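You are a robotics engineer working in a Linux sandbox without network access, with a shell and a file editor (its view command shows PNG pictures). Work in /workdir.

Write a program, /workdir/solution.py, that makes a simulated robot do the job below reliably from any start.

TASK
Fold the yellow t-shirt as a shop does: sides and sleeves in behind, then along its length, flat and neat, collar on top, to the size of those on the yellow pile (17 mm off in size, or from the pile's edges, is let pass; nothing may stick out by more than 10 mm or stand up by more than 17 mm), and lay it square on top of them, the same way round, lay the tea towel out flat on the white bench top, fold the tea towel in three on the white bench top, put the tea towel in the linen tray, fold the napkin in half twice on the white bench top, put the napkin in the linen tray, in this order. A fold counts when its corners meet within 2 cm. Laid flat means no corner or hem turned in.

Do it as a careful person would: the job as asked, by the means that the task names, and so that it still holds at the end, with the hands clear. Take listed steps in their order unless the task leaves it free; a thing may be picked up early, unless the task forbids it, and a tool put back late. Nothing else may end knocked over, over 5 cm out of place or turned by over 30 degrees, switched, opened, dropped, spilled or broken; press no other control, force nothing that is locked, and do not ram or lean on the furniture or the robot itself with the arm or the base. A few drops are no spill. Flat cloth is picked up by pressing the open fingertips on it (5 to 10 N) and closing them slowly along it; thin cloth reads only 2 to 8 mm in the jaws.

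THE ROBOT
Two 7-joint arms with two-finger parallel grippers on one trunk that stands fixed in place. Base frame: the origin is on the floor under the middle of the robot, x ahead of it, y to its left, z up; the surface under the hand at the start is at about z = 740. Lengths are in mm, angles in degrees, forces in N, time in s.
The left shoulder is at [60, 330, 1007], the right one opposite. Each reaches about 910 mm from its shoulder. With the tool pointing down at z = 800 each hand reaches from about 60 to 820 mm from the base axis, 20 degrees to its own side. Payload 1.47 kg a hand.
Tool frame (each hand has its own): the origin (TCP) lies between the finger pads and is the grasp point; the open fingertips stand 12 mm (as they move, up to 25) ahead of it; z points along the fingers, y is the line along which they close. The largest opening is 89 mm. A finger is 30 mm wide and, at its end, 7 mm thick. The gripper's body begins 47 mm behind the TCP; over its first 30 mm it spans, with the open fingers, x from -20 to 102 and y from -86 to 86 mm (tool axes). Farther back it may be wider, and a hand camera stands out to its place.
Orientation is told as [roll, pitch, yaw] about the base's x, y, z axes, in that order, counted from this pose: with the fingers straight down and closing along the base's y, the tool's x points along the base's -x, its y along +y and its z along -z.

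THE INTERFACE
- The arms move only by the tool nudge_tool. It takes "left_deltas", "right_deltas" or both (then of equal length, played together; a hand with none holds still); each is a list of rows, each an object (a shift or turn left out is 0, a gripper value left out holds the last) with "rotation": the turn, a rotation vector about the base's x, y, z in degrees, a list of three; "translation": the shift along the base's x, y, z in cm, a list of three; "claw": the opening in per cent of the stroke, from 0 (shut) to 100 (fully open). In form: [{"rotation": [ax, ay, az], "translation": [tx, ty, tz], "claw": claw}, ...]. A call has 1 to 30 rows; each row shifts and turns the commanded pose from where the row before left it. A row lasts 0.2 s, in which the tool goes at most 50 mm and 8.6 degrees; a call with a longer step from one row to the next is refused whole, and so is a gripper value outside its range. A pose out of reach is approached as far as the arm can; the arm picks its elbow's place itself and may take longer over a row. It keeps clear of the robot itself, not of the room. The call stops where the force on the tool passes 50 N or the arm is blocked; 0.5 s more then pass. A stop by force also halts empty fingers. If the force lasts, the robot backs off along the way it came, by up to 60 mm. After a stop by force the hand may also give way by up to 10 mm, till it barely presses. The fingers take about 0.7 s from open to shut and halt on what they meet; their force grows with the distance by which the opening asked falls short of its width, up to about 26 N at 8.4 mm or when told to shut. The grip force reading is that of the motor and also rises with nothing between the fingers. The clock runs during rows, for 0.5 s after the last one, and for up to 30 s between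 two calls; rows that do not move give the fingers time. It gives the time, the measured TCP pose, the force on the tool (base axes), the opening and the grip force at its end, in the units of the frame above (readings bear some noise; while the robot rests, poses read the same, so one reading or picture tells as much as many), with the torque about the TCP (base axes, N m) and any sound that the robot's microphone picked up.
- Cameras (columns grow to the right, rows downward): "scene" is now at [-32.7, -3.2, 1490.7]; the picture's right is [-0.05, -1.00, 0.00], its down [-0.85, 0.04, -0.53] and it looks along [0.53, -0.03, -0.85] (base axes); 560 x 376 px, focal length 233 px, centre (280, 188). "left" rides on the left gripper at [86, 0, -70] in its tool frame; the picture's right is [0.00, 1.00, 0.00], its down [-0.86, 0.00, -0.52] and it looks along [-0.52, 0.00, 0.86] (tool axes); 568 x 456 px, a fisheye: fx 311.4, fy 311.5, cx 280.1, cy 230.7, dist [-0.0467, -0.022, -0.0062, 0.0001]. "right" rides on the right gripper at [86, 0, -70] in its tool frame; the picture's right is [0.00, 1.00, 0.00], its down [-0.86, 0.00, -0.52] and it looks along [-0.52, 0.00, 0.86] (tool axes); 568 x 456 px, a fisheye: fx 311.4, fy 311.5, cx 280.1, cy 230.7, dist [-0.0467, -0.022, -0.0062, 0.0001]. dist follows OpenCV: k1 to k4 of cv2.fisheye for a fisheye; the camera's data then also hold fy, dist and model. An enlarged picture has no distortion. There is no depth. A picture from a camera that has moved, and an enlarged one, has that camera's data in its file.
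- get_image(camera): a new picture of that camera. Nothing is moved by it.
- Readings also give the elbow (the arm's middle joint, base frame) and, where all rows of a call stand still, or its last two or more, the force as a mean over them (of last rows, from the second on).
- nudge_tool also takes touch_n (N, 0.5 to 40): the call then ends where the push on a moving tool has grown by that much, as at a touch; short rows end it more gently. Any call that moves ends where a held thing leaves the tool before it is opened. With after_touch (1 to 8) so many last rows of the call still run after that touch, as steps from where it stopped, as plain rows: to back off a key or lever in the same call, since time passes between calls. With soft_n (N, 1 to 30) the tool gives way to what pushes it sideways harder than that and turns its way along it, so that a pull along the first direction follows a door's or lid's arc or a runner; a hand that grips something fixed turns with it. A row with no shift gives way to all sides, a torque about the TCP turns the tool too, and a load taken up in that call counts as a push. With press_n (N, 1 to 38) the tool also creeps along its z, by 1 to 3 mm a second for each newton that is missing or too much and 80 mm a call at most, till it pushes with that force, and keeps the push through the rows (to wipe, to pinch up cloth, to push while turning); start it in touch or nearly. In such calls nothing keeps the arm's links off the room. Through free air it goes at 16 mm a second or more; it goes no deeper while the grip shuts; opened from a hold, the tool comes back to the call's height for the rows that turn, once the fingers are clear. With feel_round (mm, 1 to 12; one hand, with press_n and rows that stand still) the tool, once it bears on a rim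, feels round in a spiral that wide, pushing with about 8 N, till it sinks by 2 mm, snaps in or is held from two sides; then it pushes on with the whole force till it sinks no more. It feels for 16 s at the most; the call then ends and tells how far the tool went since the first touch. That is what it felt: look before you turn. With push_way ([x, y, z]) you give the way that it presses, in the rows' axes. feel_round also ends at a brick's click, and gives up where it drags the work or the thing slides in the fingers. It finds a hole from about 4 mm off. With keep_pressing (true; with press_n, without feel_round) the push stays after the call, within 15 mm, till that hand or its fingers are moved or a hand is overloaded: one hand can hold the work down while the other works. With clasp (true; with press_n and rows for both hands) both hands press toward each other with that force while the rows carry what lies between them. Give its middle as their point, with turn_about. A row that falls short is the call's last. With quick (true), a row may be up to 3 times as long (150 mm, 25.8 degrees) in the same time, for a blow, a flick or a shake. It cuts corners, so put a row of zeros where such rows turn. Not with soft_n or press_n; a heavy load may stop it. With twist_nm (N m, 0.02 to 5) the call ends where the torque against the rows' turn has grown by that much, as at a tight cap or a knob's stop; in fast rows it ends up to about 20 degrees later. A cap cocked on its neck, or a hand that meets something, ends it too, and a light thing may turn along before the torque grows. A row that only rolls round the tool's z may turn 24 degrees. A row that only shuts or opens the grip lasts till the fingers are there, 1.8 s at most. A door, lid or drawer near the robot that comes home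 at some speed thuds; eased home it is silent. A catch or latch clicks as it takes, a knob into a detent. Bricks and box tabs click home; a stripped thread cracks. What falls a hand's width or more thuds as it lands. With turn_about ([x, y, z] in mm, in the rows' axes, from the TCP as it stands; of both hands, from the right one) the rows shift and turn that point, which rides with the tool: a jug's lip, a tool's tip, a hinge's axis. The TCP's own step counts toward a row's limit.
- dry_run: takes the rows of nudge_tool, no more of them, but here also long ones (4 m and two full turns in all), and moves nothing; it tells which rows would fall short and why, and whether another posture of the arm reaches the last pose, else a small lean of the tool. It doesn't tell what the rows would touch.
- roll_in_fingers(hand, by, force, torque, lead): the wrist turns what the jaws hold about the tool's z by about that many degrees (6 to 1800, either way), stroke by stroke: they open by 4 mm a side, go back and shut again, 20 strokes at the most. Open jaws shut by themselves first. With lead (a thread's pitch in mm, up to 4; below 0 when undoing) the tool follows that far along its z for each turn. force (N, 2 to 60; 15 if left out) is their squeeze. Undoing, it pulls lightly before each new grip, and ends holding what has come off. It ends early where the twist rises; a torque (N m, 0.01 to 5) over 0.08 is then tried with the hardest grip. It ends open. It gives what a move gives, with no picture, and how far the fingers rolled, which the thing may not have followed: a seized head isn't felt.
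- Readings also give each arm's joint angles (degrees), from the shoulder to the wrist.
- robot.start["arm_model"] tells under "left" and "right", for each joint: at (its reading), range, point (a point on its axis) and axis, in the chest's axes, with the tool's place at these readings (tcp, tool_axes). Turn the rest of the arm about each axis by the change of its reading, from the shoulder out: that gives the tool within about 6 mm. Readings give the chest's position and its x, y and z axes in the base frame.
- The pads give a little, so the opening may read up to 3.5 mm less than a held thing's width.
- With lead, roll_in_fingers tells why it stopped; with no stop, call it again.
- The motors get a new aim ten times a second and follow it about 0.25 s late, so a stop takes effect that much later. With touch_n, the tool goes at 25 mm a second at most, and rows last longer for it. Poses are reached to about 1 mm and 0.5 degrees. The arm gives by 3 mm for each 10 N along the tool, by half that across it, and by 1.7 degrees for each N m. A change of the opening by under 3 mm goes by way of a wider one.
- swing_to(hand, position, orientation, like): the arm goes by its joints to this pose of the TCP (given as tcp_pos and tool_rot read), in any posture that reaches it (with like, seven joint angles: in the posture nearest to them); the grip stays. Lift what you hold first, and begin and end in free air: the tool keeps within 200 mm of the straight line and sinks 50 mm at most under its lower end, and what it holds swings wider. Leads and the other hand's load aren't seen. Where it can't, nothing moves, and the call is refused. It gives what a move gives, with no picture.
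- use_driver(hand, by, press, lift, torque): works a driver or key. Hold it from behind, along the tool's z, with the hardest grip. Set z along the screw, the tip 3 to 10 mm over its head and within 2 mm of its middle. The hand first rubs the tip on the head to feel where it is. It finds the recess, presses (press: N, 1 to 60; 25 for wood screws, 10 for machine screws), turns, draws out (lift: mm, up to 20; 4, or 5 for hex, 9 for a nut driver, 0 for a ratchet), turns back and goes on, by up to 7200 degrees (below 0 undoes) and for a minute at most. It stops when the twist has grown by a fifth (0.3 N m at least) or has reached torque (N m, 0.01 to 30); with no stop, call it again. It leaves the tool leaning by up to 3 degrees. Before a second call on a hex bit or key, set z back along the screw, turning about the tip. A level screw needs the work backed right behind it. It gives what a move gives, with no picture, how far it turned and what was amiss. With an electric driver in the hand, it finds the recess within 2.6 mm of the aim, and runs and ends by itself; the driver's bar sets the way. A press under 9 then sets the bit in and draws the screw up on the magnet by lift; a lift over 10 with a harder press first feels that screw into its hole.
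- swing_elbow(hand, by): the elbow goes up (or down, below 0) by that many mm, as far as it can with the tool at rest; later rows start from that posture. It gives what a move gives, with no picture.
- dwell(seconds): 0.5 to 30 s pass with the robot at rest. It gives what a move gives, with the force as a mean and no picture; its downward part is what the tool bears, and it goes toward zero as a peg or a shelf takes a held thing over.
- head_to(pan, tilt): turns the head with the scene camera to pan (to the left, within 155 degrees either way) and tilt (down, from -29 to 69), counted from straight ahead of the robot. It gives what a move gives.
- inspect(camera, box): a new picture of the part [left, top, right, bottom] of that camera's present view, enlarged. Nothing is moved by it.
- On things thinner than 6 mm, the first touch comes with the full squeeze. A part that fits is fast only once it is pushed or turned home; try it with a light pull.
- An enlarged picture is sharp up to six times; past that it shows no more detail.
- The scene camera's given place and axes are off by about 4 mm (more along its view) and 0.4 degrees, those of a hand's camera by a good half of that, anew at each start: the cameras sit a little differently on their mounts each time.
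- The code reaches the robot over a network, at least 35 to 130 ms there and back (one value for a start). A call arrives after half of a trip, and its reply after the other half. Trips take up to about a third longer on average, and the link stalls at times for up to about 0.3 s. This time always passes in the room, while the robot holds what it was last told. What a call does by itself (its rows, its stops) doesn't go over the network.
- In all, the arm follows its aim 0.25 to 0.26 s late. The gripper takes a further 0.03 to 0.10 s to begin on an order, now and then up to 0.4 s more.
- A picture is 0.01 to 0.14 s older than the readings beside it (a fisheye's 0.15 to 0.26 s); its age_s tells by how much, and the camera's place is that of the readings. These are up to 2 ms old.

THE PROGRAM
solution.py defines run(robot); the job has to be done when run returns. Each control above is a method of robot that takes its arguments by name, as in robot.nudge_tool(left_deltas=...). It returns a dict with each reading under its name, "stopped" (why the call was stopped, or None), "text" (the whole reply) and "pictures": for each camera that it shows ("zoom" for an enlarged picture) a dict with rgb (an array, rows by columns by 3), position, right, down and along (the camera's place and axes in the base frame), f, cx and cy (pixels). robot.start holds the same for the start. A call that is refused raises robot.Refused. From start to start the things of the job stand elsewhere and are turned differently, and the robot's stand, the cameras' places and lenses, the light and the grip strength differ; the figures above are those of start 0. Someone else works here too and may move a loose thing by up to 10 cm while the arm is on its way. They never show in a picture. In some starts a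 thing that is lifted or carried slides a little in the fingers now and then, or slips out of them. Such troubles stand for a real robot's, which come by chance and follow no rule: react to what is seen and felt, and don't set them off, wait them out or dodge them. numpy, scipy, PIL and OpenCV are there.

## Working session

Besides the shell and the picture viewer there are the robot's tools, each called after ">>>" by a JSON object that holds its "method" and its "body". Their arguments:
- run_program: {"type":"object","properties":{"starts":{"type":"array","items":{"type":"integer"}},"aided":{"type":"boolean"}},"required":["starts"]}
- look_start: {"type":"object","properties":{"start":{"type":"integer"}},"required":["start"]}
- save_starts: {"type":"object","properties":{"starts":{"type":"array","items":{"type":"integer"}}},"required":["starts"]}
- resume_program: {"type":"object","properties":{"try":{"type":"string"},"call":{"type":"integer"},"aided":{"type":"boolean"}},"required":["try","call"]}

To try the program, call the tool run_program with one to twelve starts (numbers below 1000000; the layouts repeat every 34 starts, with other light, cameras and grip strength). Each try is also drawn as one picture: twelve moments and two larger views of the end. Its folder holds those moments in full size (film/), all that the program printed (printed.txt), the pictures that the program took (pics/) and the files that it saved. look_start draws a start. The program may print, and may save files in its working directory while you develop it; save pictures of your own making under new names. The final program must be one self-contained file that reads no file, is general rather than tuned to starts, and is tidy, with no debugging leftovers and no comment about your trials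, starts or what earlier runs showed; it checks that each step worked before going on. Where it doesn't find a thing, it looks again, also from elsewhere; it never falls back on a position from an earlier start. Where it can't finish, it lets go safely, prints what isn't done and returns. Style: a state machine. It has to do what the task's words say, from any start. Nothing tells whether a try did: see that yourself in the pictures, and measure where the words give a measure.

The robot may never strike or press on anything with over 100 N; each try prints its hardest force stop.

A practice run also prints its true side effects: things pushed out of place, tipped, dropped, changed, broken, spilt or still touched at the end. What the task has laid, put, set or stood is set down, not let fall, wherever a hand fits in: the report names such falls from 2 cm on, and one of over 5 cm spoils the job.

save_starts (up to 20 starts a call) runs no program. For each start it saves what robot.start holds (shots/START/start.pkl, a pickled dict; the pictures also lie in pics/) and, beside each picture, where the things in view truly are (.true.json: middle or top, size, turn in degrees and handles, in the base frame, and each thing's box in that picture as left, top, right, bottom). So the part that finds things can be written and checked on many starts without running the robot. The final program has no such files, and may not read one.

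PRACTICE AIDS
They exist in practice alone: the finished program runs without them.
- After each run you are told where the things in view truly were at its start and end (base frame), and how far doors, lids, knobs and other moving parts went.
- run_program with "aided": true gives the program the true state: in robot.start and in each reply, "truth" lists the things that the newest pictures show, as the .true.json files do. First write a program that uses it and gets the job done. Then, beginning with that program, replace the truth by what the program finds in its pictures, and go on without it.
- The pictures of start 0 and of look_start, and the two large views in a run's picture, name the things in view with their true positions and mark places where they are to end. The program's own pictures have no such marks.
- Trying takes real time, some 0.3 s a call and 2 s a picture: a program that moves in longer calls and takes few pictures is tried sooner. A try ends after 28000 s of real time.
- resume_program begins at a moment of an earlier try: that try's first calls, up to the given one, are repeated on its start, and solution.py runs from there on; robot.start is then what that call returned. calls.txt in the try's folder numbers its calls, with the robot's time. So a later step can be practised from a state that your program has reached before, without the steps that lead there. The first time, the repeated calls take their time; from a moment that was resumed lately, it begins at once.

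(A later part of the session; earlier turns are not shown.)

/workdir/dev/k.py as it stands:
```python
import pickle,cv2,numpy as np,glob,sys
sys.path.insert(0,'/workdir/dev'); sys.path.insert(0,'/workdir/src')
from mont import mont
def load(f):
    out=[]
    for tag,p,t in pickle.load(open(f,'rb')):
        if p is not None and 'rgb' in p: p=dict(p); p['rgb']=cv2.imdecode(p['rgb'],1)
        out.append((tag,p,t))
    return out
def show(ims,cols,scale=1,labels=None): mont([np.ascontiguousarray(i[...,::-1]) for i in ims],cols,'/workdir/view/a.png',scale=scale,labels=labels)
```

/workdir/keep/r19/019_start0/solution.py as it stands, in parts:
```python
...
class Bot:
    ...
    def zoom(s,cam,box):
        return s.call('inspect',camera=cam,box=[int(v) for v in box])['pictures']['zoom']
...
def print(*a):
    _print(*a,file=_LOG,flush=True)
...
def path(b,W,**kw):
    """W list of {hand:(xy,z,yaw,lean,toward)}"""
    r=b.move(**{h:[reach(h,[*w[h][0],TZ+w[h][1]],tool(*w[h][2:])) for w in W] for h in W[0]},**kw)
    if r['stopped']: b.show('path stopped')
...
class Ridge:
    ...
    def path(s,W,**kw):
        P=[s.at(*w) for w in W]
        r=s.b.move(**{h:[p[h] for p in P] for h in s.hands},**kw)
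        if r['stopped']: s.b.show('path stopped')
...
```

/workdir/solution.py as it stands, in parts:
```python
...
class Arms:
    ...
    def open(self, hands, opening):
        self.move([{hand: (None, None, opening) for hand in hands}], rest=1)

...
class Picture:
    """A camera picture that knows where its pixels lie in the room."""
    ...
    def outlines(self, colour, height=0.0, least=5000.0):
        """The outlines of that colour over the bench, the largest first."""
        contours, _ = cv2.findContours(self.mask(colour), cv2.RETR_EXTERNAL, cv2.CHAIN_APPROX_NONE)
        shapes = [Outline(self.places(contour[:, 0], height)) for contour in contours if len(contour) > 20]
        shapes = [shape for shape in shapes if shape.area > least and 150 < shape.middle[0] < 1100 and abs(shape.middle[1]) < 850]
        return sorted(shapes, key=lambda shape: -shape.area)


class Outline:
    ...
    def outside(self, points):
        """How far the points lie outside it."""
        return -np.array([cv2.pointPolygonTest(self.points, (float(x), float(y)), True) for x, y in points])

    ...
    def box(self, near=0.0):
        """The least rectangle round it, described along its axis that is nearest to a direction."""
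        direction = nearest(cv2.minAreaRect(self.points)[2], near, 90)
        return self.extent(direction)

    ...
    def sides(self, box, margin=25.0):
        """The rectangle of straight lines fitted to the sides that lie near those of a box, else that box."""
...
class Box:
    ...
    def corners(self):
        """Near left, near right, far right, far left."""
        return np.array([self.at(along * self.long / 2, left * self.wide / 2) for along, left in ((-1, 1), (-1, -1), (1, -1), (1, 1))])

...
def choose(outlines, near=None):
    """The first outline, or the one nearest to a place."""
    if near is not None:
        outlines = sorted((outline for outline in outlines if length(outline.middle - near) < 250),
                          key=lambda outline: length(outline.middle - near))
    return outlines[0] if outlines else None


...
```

View /workdir/view/shirts.png

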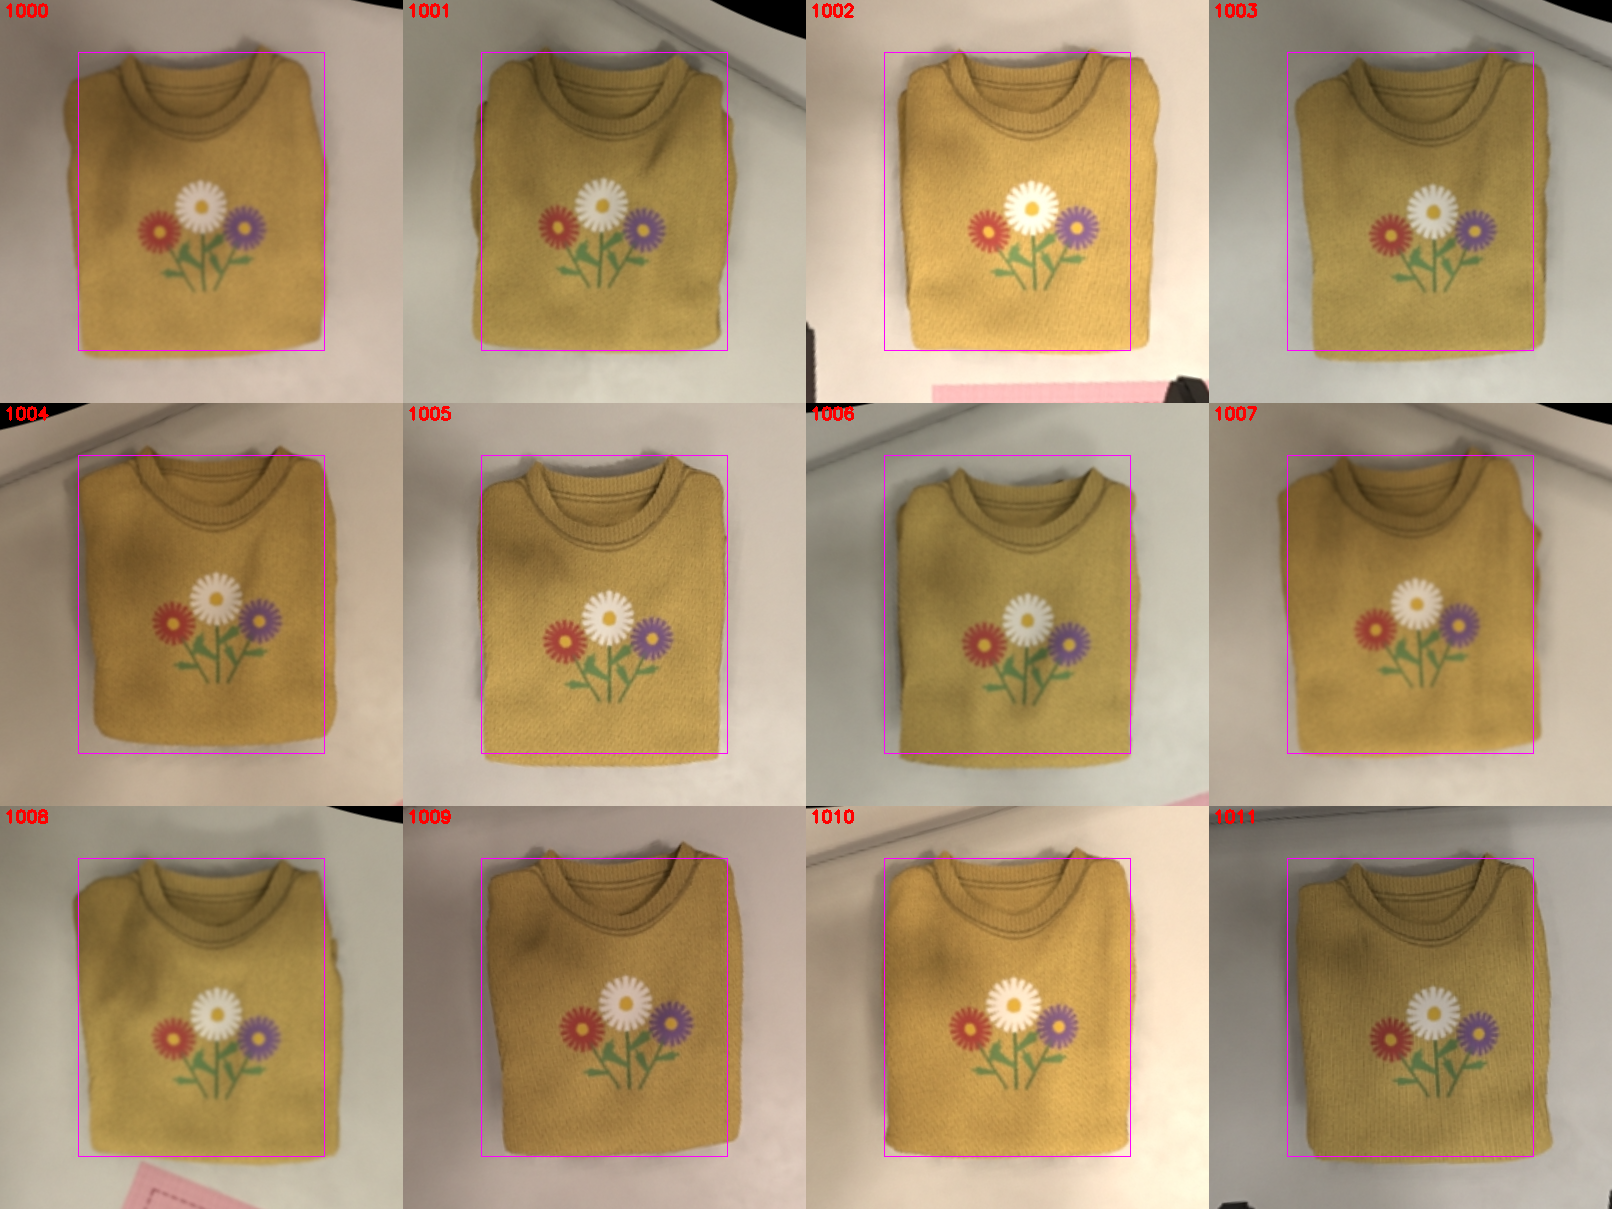

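View /workdir/view/trays.png

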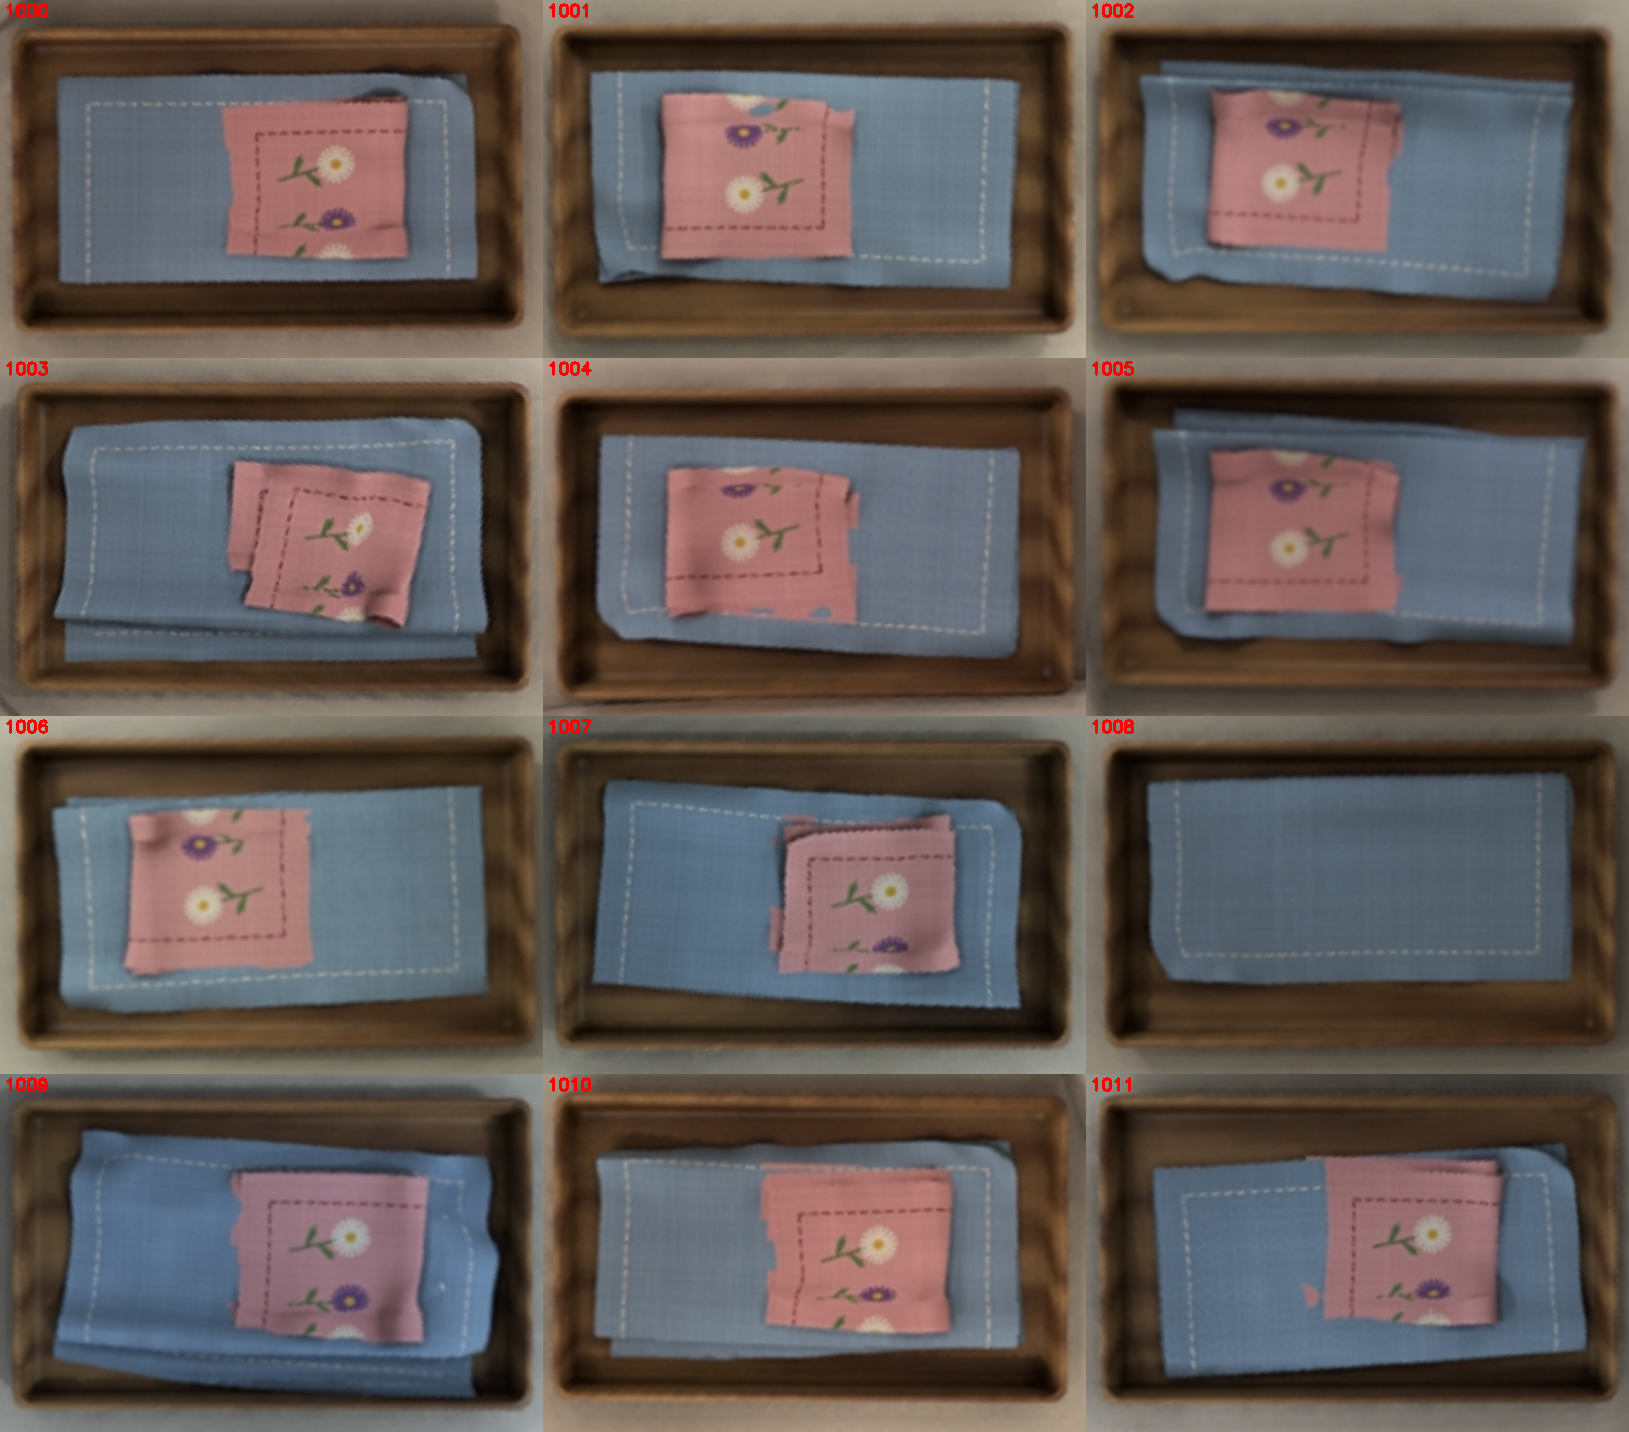

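```bash
cd /workdir && python3 - <<'E'
import sys,glob,json; sys.path.insert(0,'/workdir/dev'); sys.path.insert(0,'/workdir')
import numpy as np,cv2
from k import show
import solution as S
def pic(f):
    d=json.load(open(f[:-3]+'json')); d['rgb']=np.ascontiguousarray(cv2.imread(f)[...,::-1]); return S.Picture(d)
ims=[];labs=[]
for s in range(1000,1012):
    best=None
    for f in sorted(glob.glob(f'runs/048_start{s}/pics/*zoom.png')):
        if not 195<int(f.split('/')[-1][:3])<260: continue
        p=pic(f); o=S.choose(p.outlines('blue',1))
        if o is not None and o.area>110000: best=(p,o)
    p,o=best; b=o.sides(o.box()); print(s,'%.0fx%.0f'%(b.long,b.wide),'worst corner gap %.0f'%o.outside(b.corners()).max())
    im=p.rgb; k=min(400/im.shape[1],400/im.shape[0]); im=cv2.resize(im,None,fx=k,fy=k,interpolation=cv2.INTER_AREA)
    c=np.zeros((400,400,3),np.uint8); c[:im.shape[0],:im.shape[1]]=im[:400,:400]; ims.append(c); labs.append(str(s))
show(ims,4,0.9,labs)
E
cmp solution.py runs/048_start1000/solution.py && echo "solution.py is the one that was run"; grep -n "open(\|pickle\|truth\|TODO\|debug" solution.py | grep -v "arms.open\|def open"; grep -n "#" solution.py | grep -v "# ----" | cut -c1-150
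```

```text
1000 442x290 worst corner gap 8
1001 440x291 worst corner gap 12
1002 443x290 worst corner gap 11
1003 439x289 worst corner gap 11
1004 447x293 worst corner gap 10
1005 441x289 worst corner gap 11
1006 438x290 worst corner gap 7
1007 441x290 worst corner gap 13
1008 438x288 worst corner gap 12
1009 443x291 worst corner gap 15
1010 436x286 worst corner gap 12
1011 434x288 worst corner gap 7
solution.py is the one that was run
20:HELD = 0.6                                  # the jaws read more than this with cloth in them
199:# Hue range (degrees) and least saturation in the plane of log(red/green) and log(green/blue).
626:SIDE_FOLD = 84.0            # from the shirt's centre line to the middle of each side fold
627:SIDE_TAPER = {1: 2.7, -1: 1.8}      # the folds close in toward the collar, where the sleeves push them out
628:HEM_SHARE = 0.468           # the share of the shirt's length that goes underneath
629:FOLD_INSET = 17.0           # from the sides to the hands on the cross fold
635:FOLD_HANG = 195.0           # how far the shirt hangs below the fingertips
636:GRIP_BEHIND = 96.0          # from the folded shirt's middle back to the fingertips on the fold
640:# The ridge's way for each side, as (distance outward, height, roll): up and in, then down and out.
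847:THIRD_AT = 297.0            # from the towel's near end to the ridge that is laid on that end
850:THIRD_APEX, THIRD_SLOPE = 90.0, 0.95        # the ridge comes down on a slope, which leaves no slack in the layers
853:EDGE_INSET, EDGE_ANEW = 25.0, 35.0          # from the side to the grip, and on from there to a second grip
1043:BRINK_Y = -595.0            # here the robot's plate leaves the bench's front edge free
1045:TIP_GAP = 1.0               # between the fingertips and the front edge
1048:QUARTER_AT = 45.0           # from the open side to the hand
1154:Step = namedtuple("Step", "tries then again task")      # again: the state that follows a failed try
```

View /workdir/view/a.png

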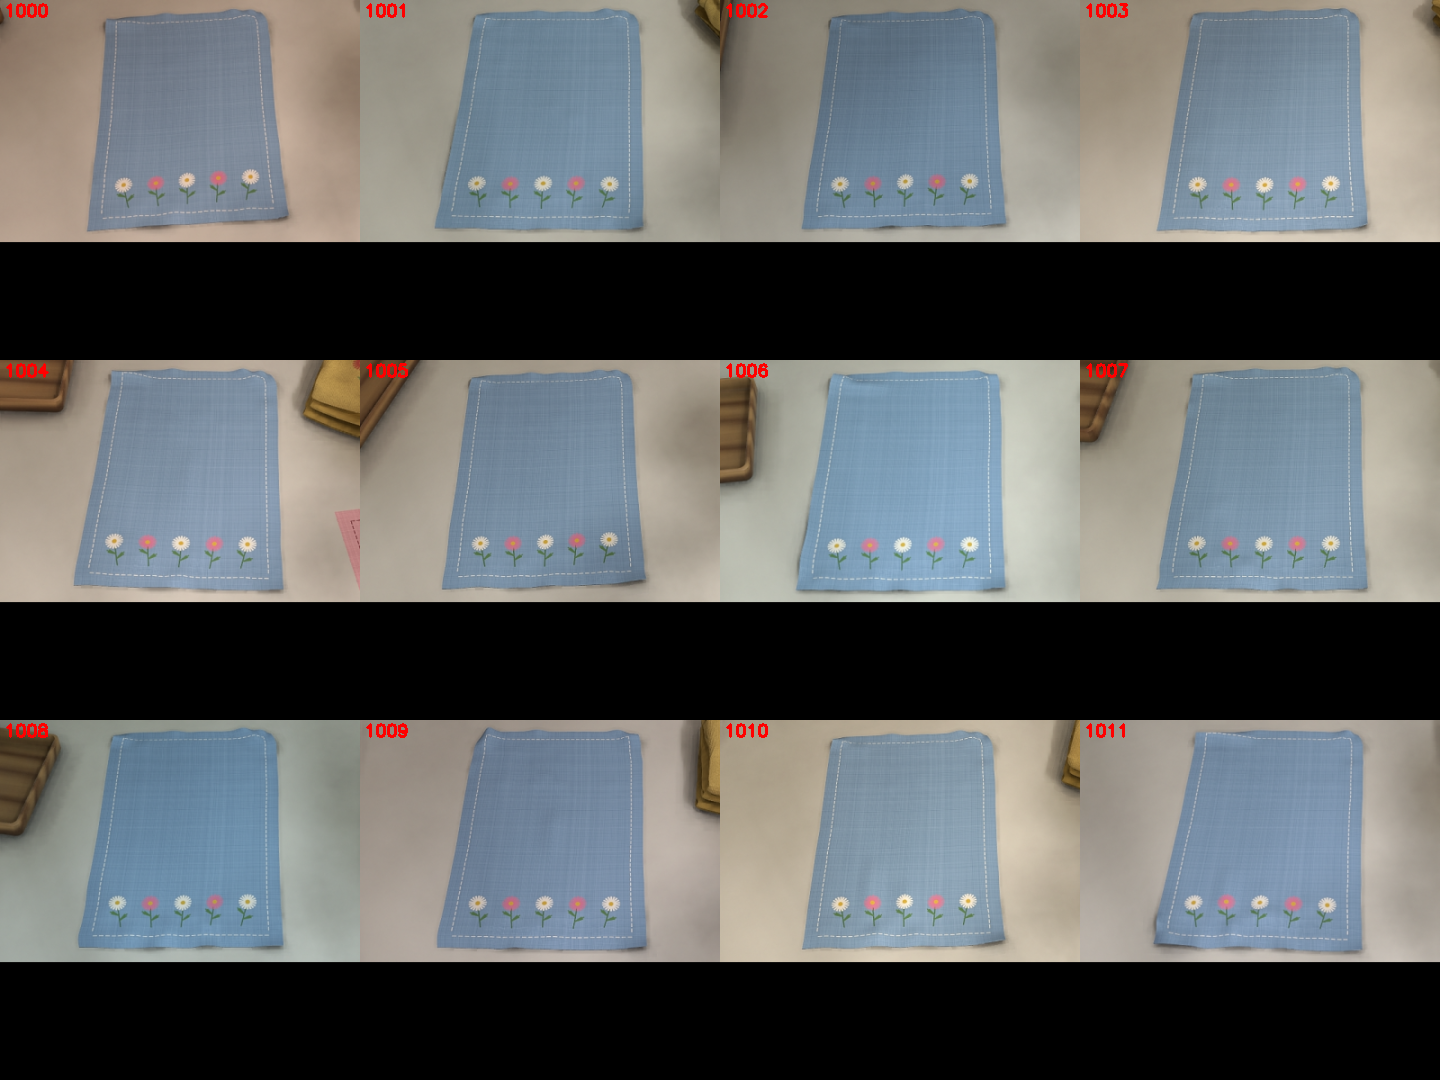

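```bash
cd /workdir && cmp solution.py keep/solution_r48.py && echo "identical to the tested file" && python3 -c "import ast;ast.parse(open('solution.py').read());print('parses')" && wc -l solution.py && grep -nE "open\(|truth|imwrite|pickle|np\.load|np\.save" solution.py | head
```

```text
identical to the tested file
parses
1426 solution.py
164:    def open(self, hands, opening):
432:            self.arms.open([hand], STROKE)
877:    arms.open(["left"], 45)
898:    arms.open(HANDS, SPREAD_OPENING)
983:            arms.open(["left"], 22)
1124:        arms.open(["right"], 48)
1229:            arms.open(holding, 40)
```

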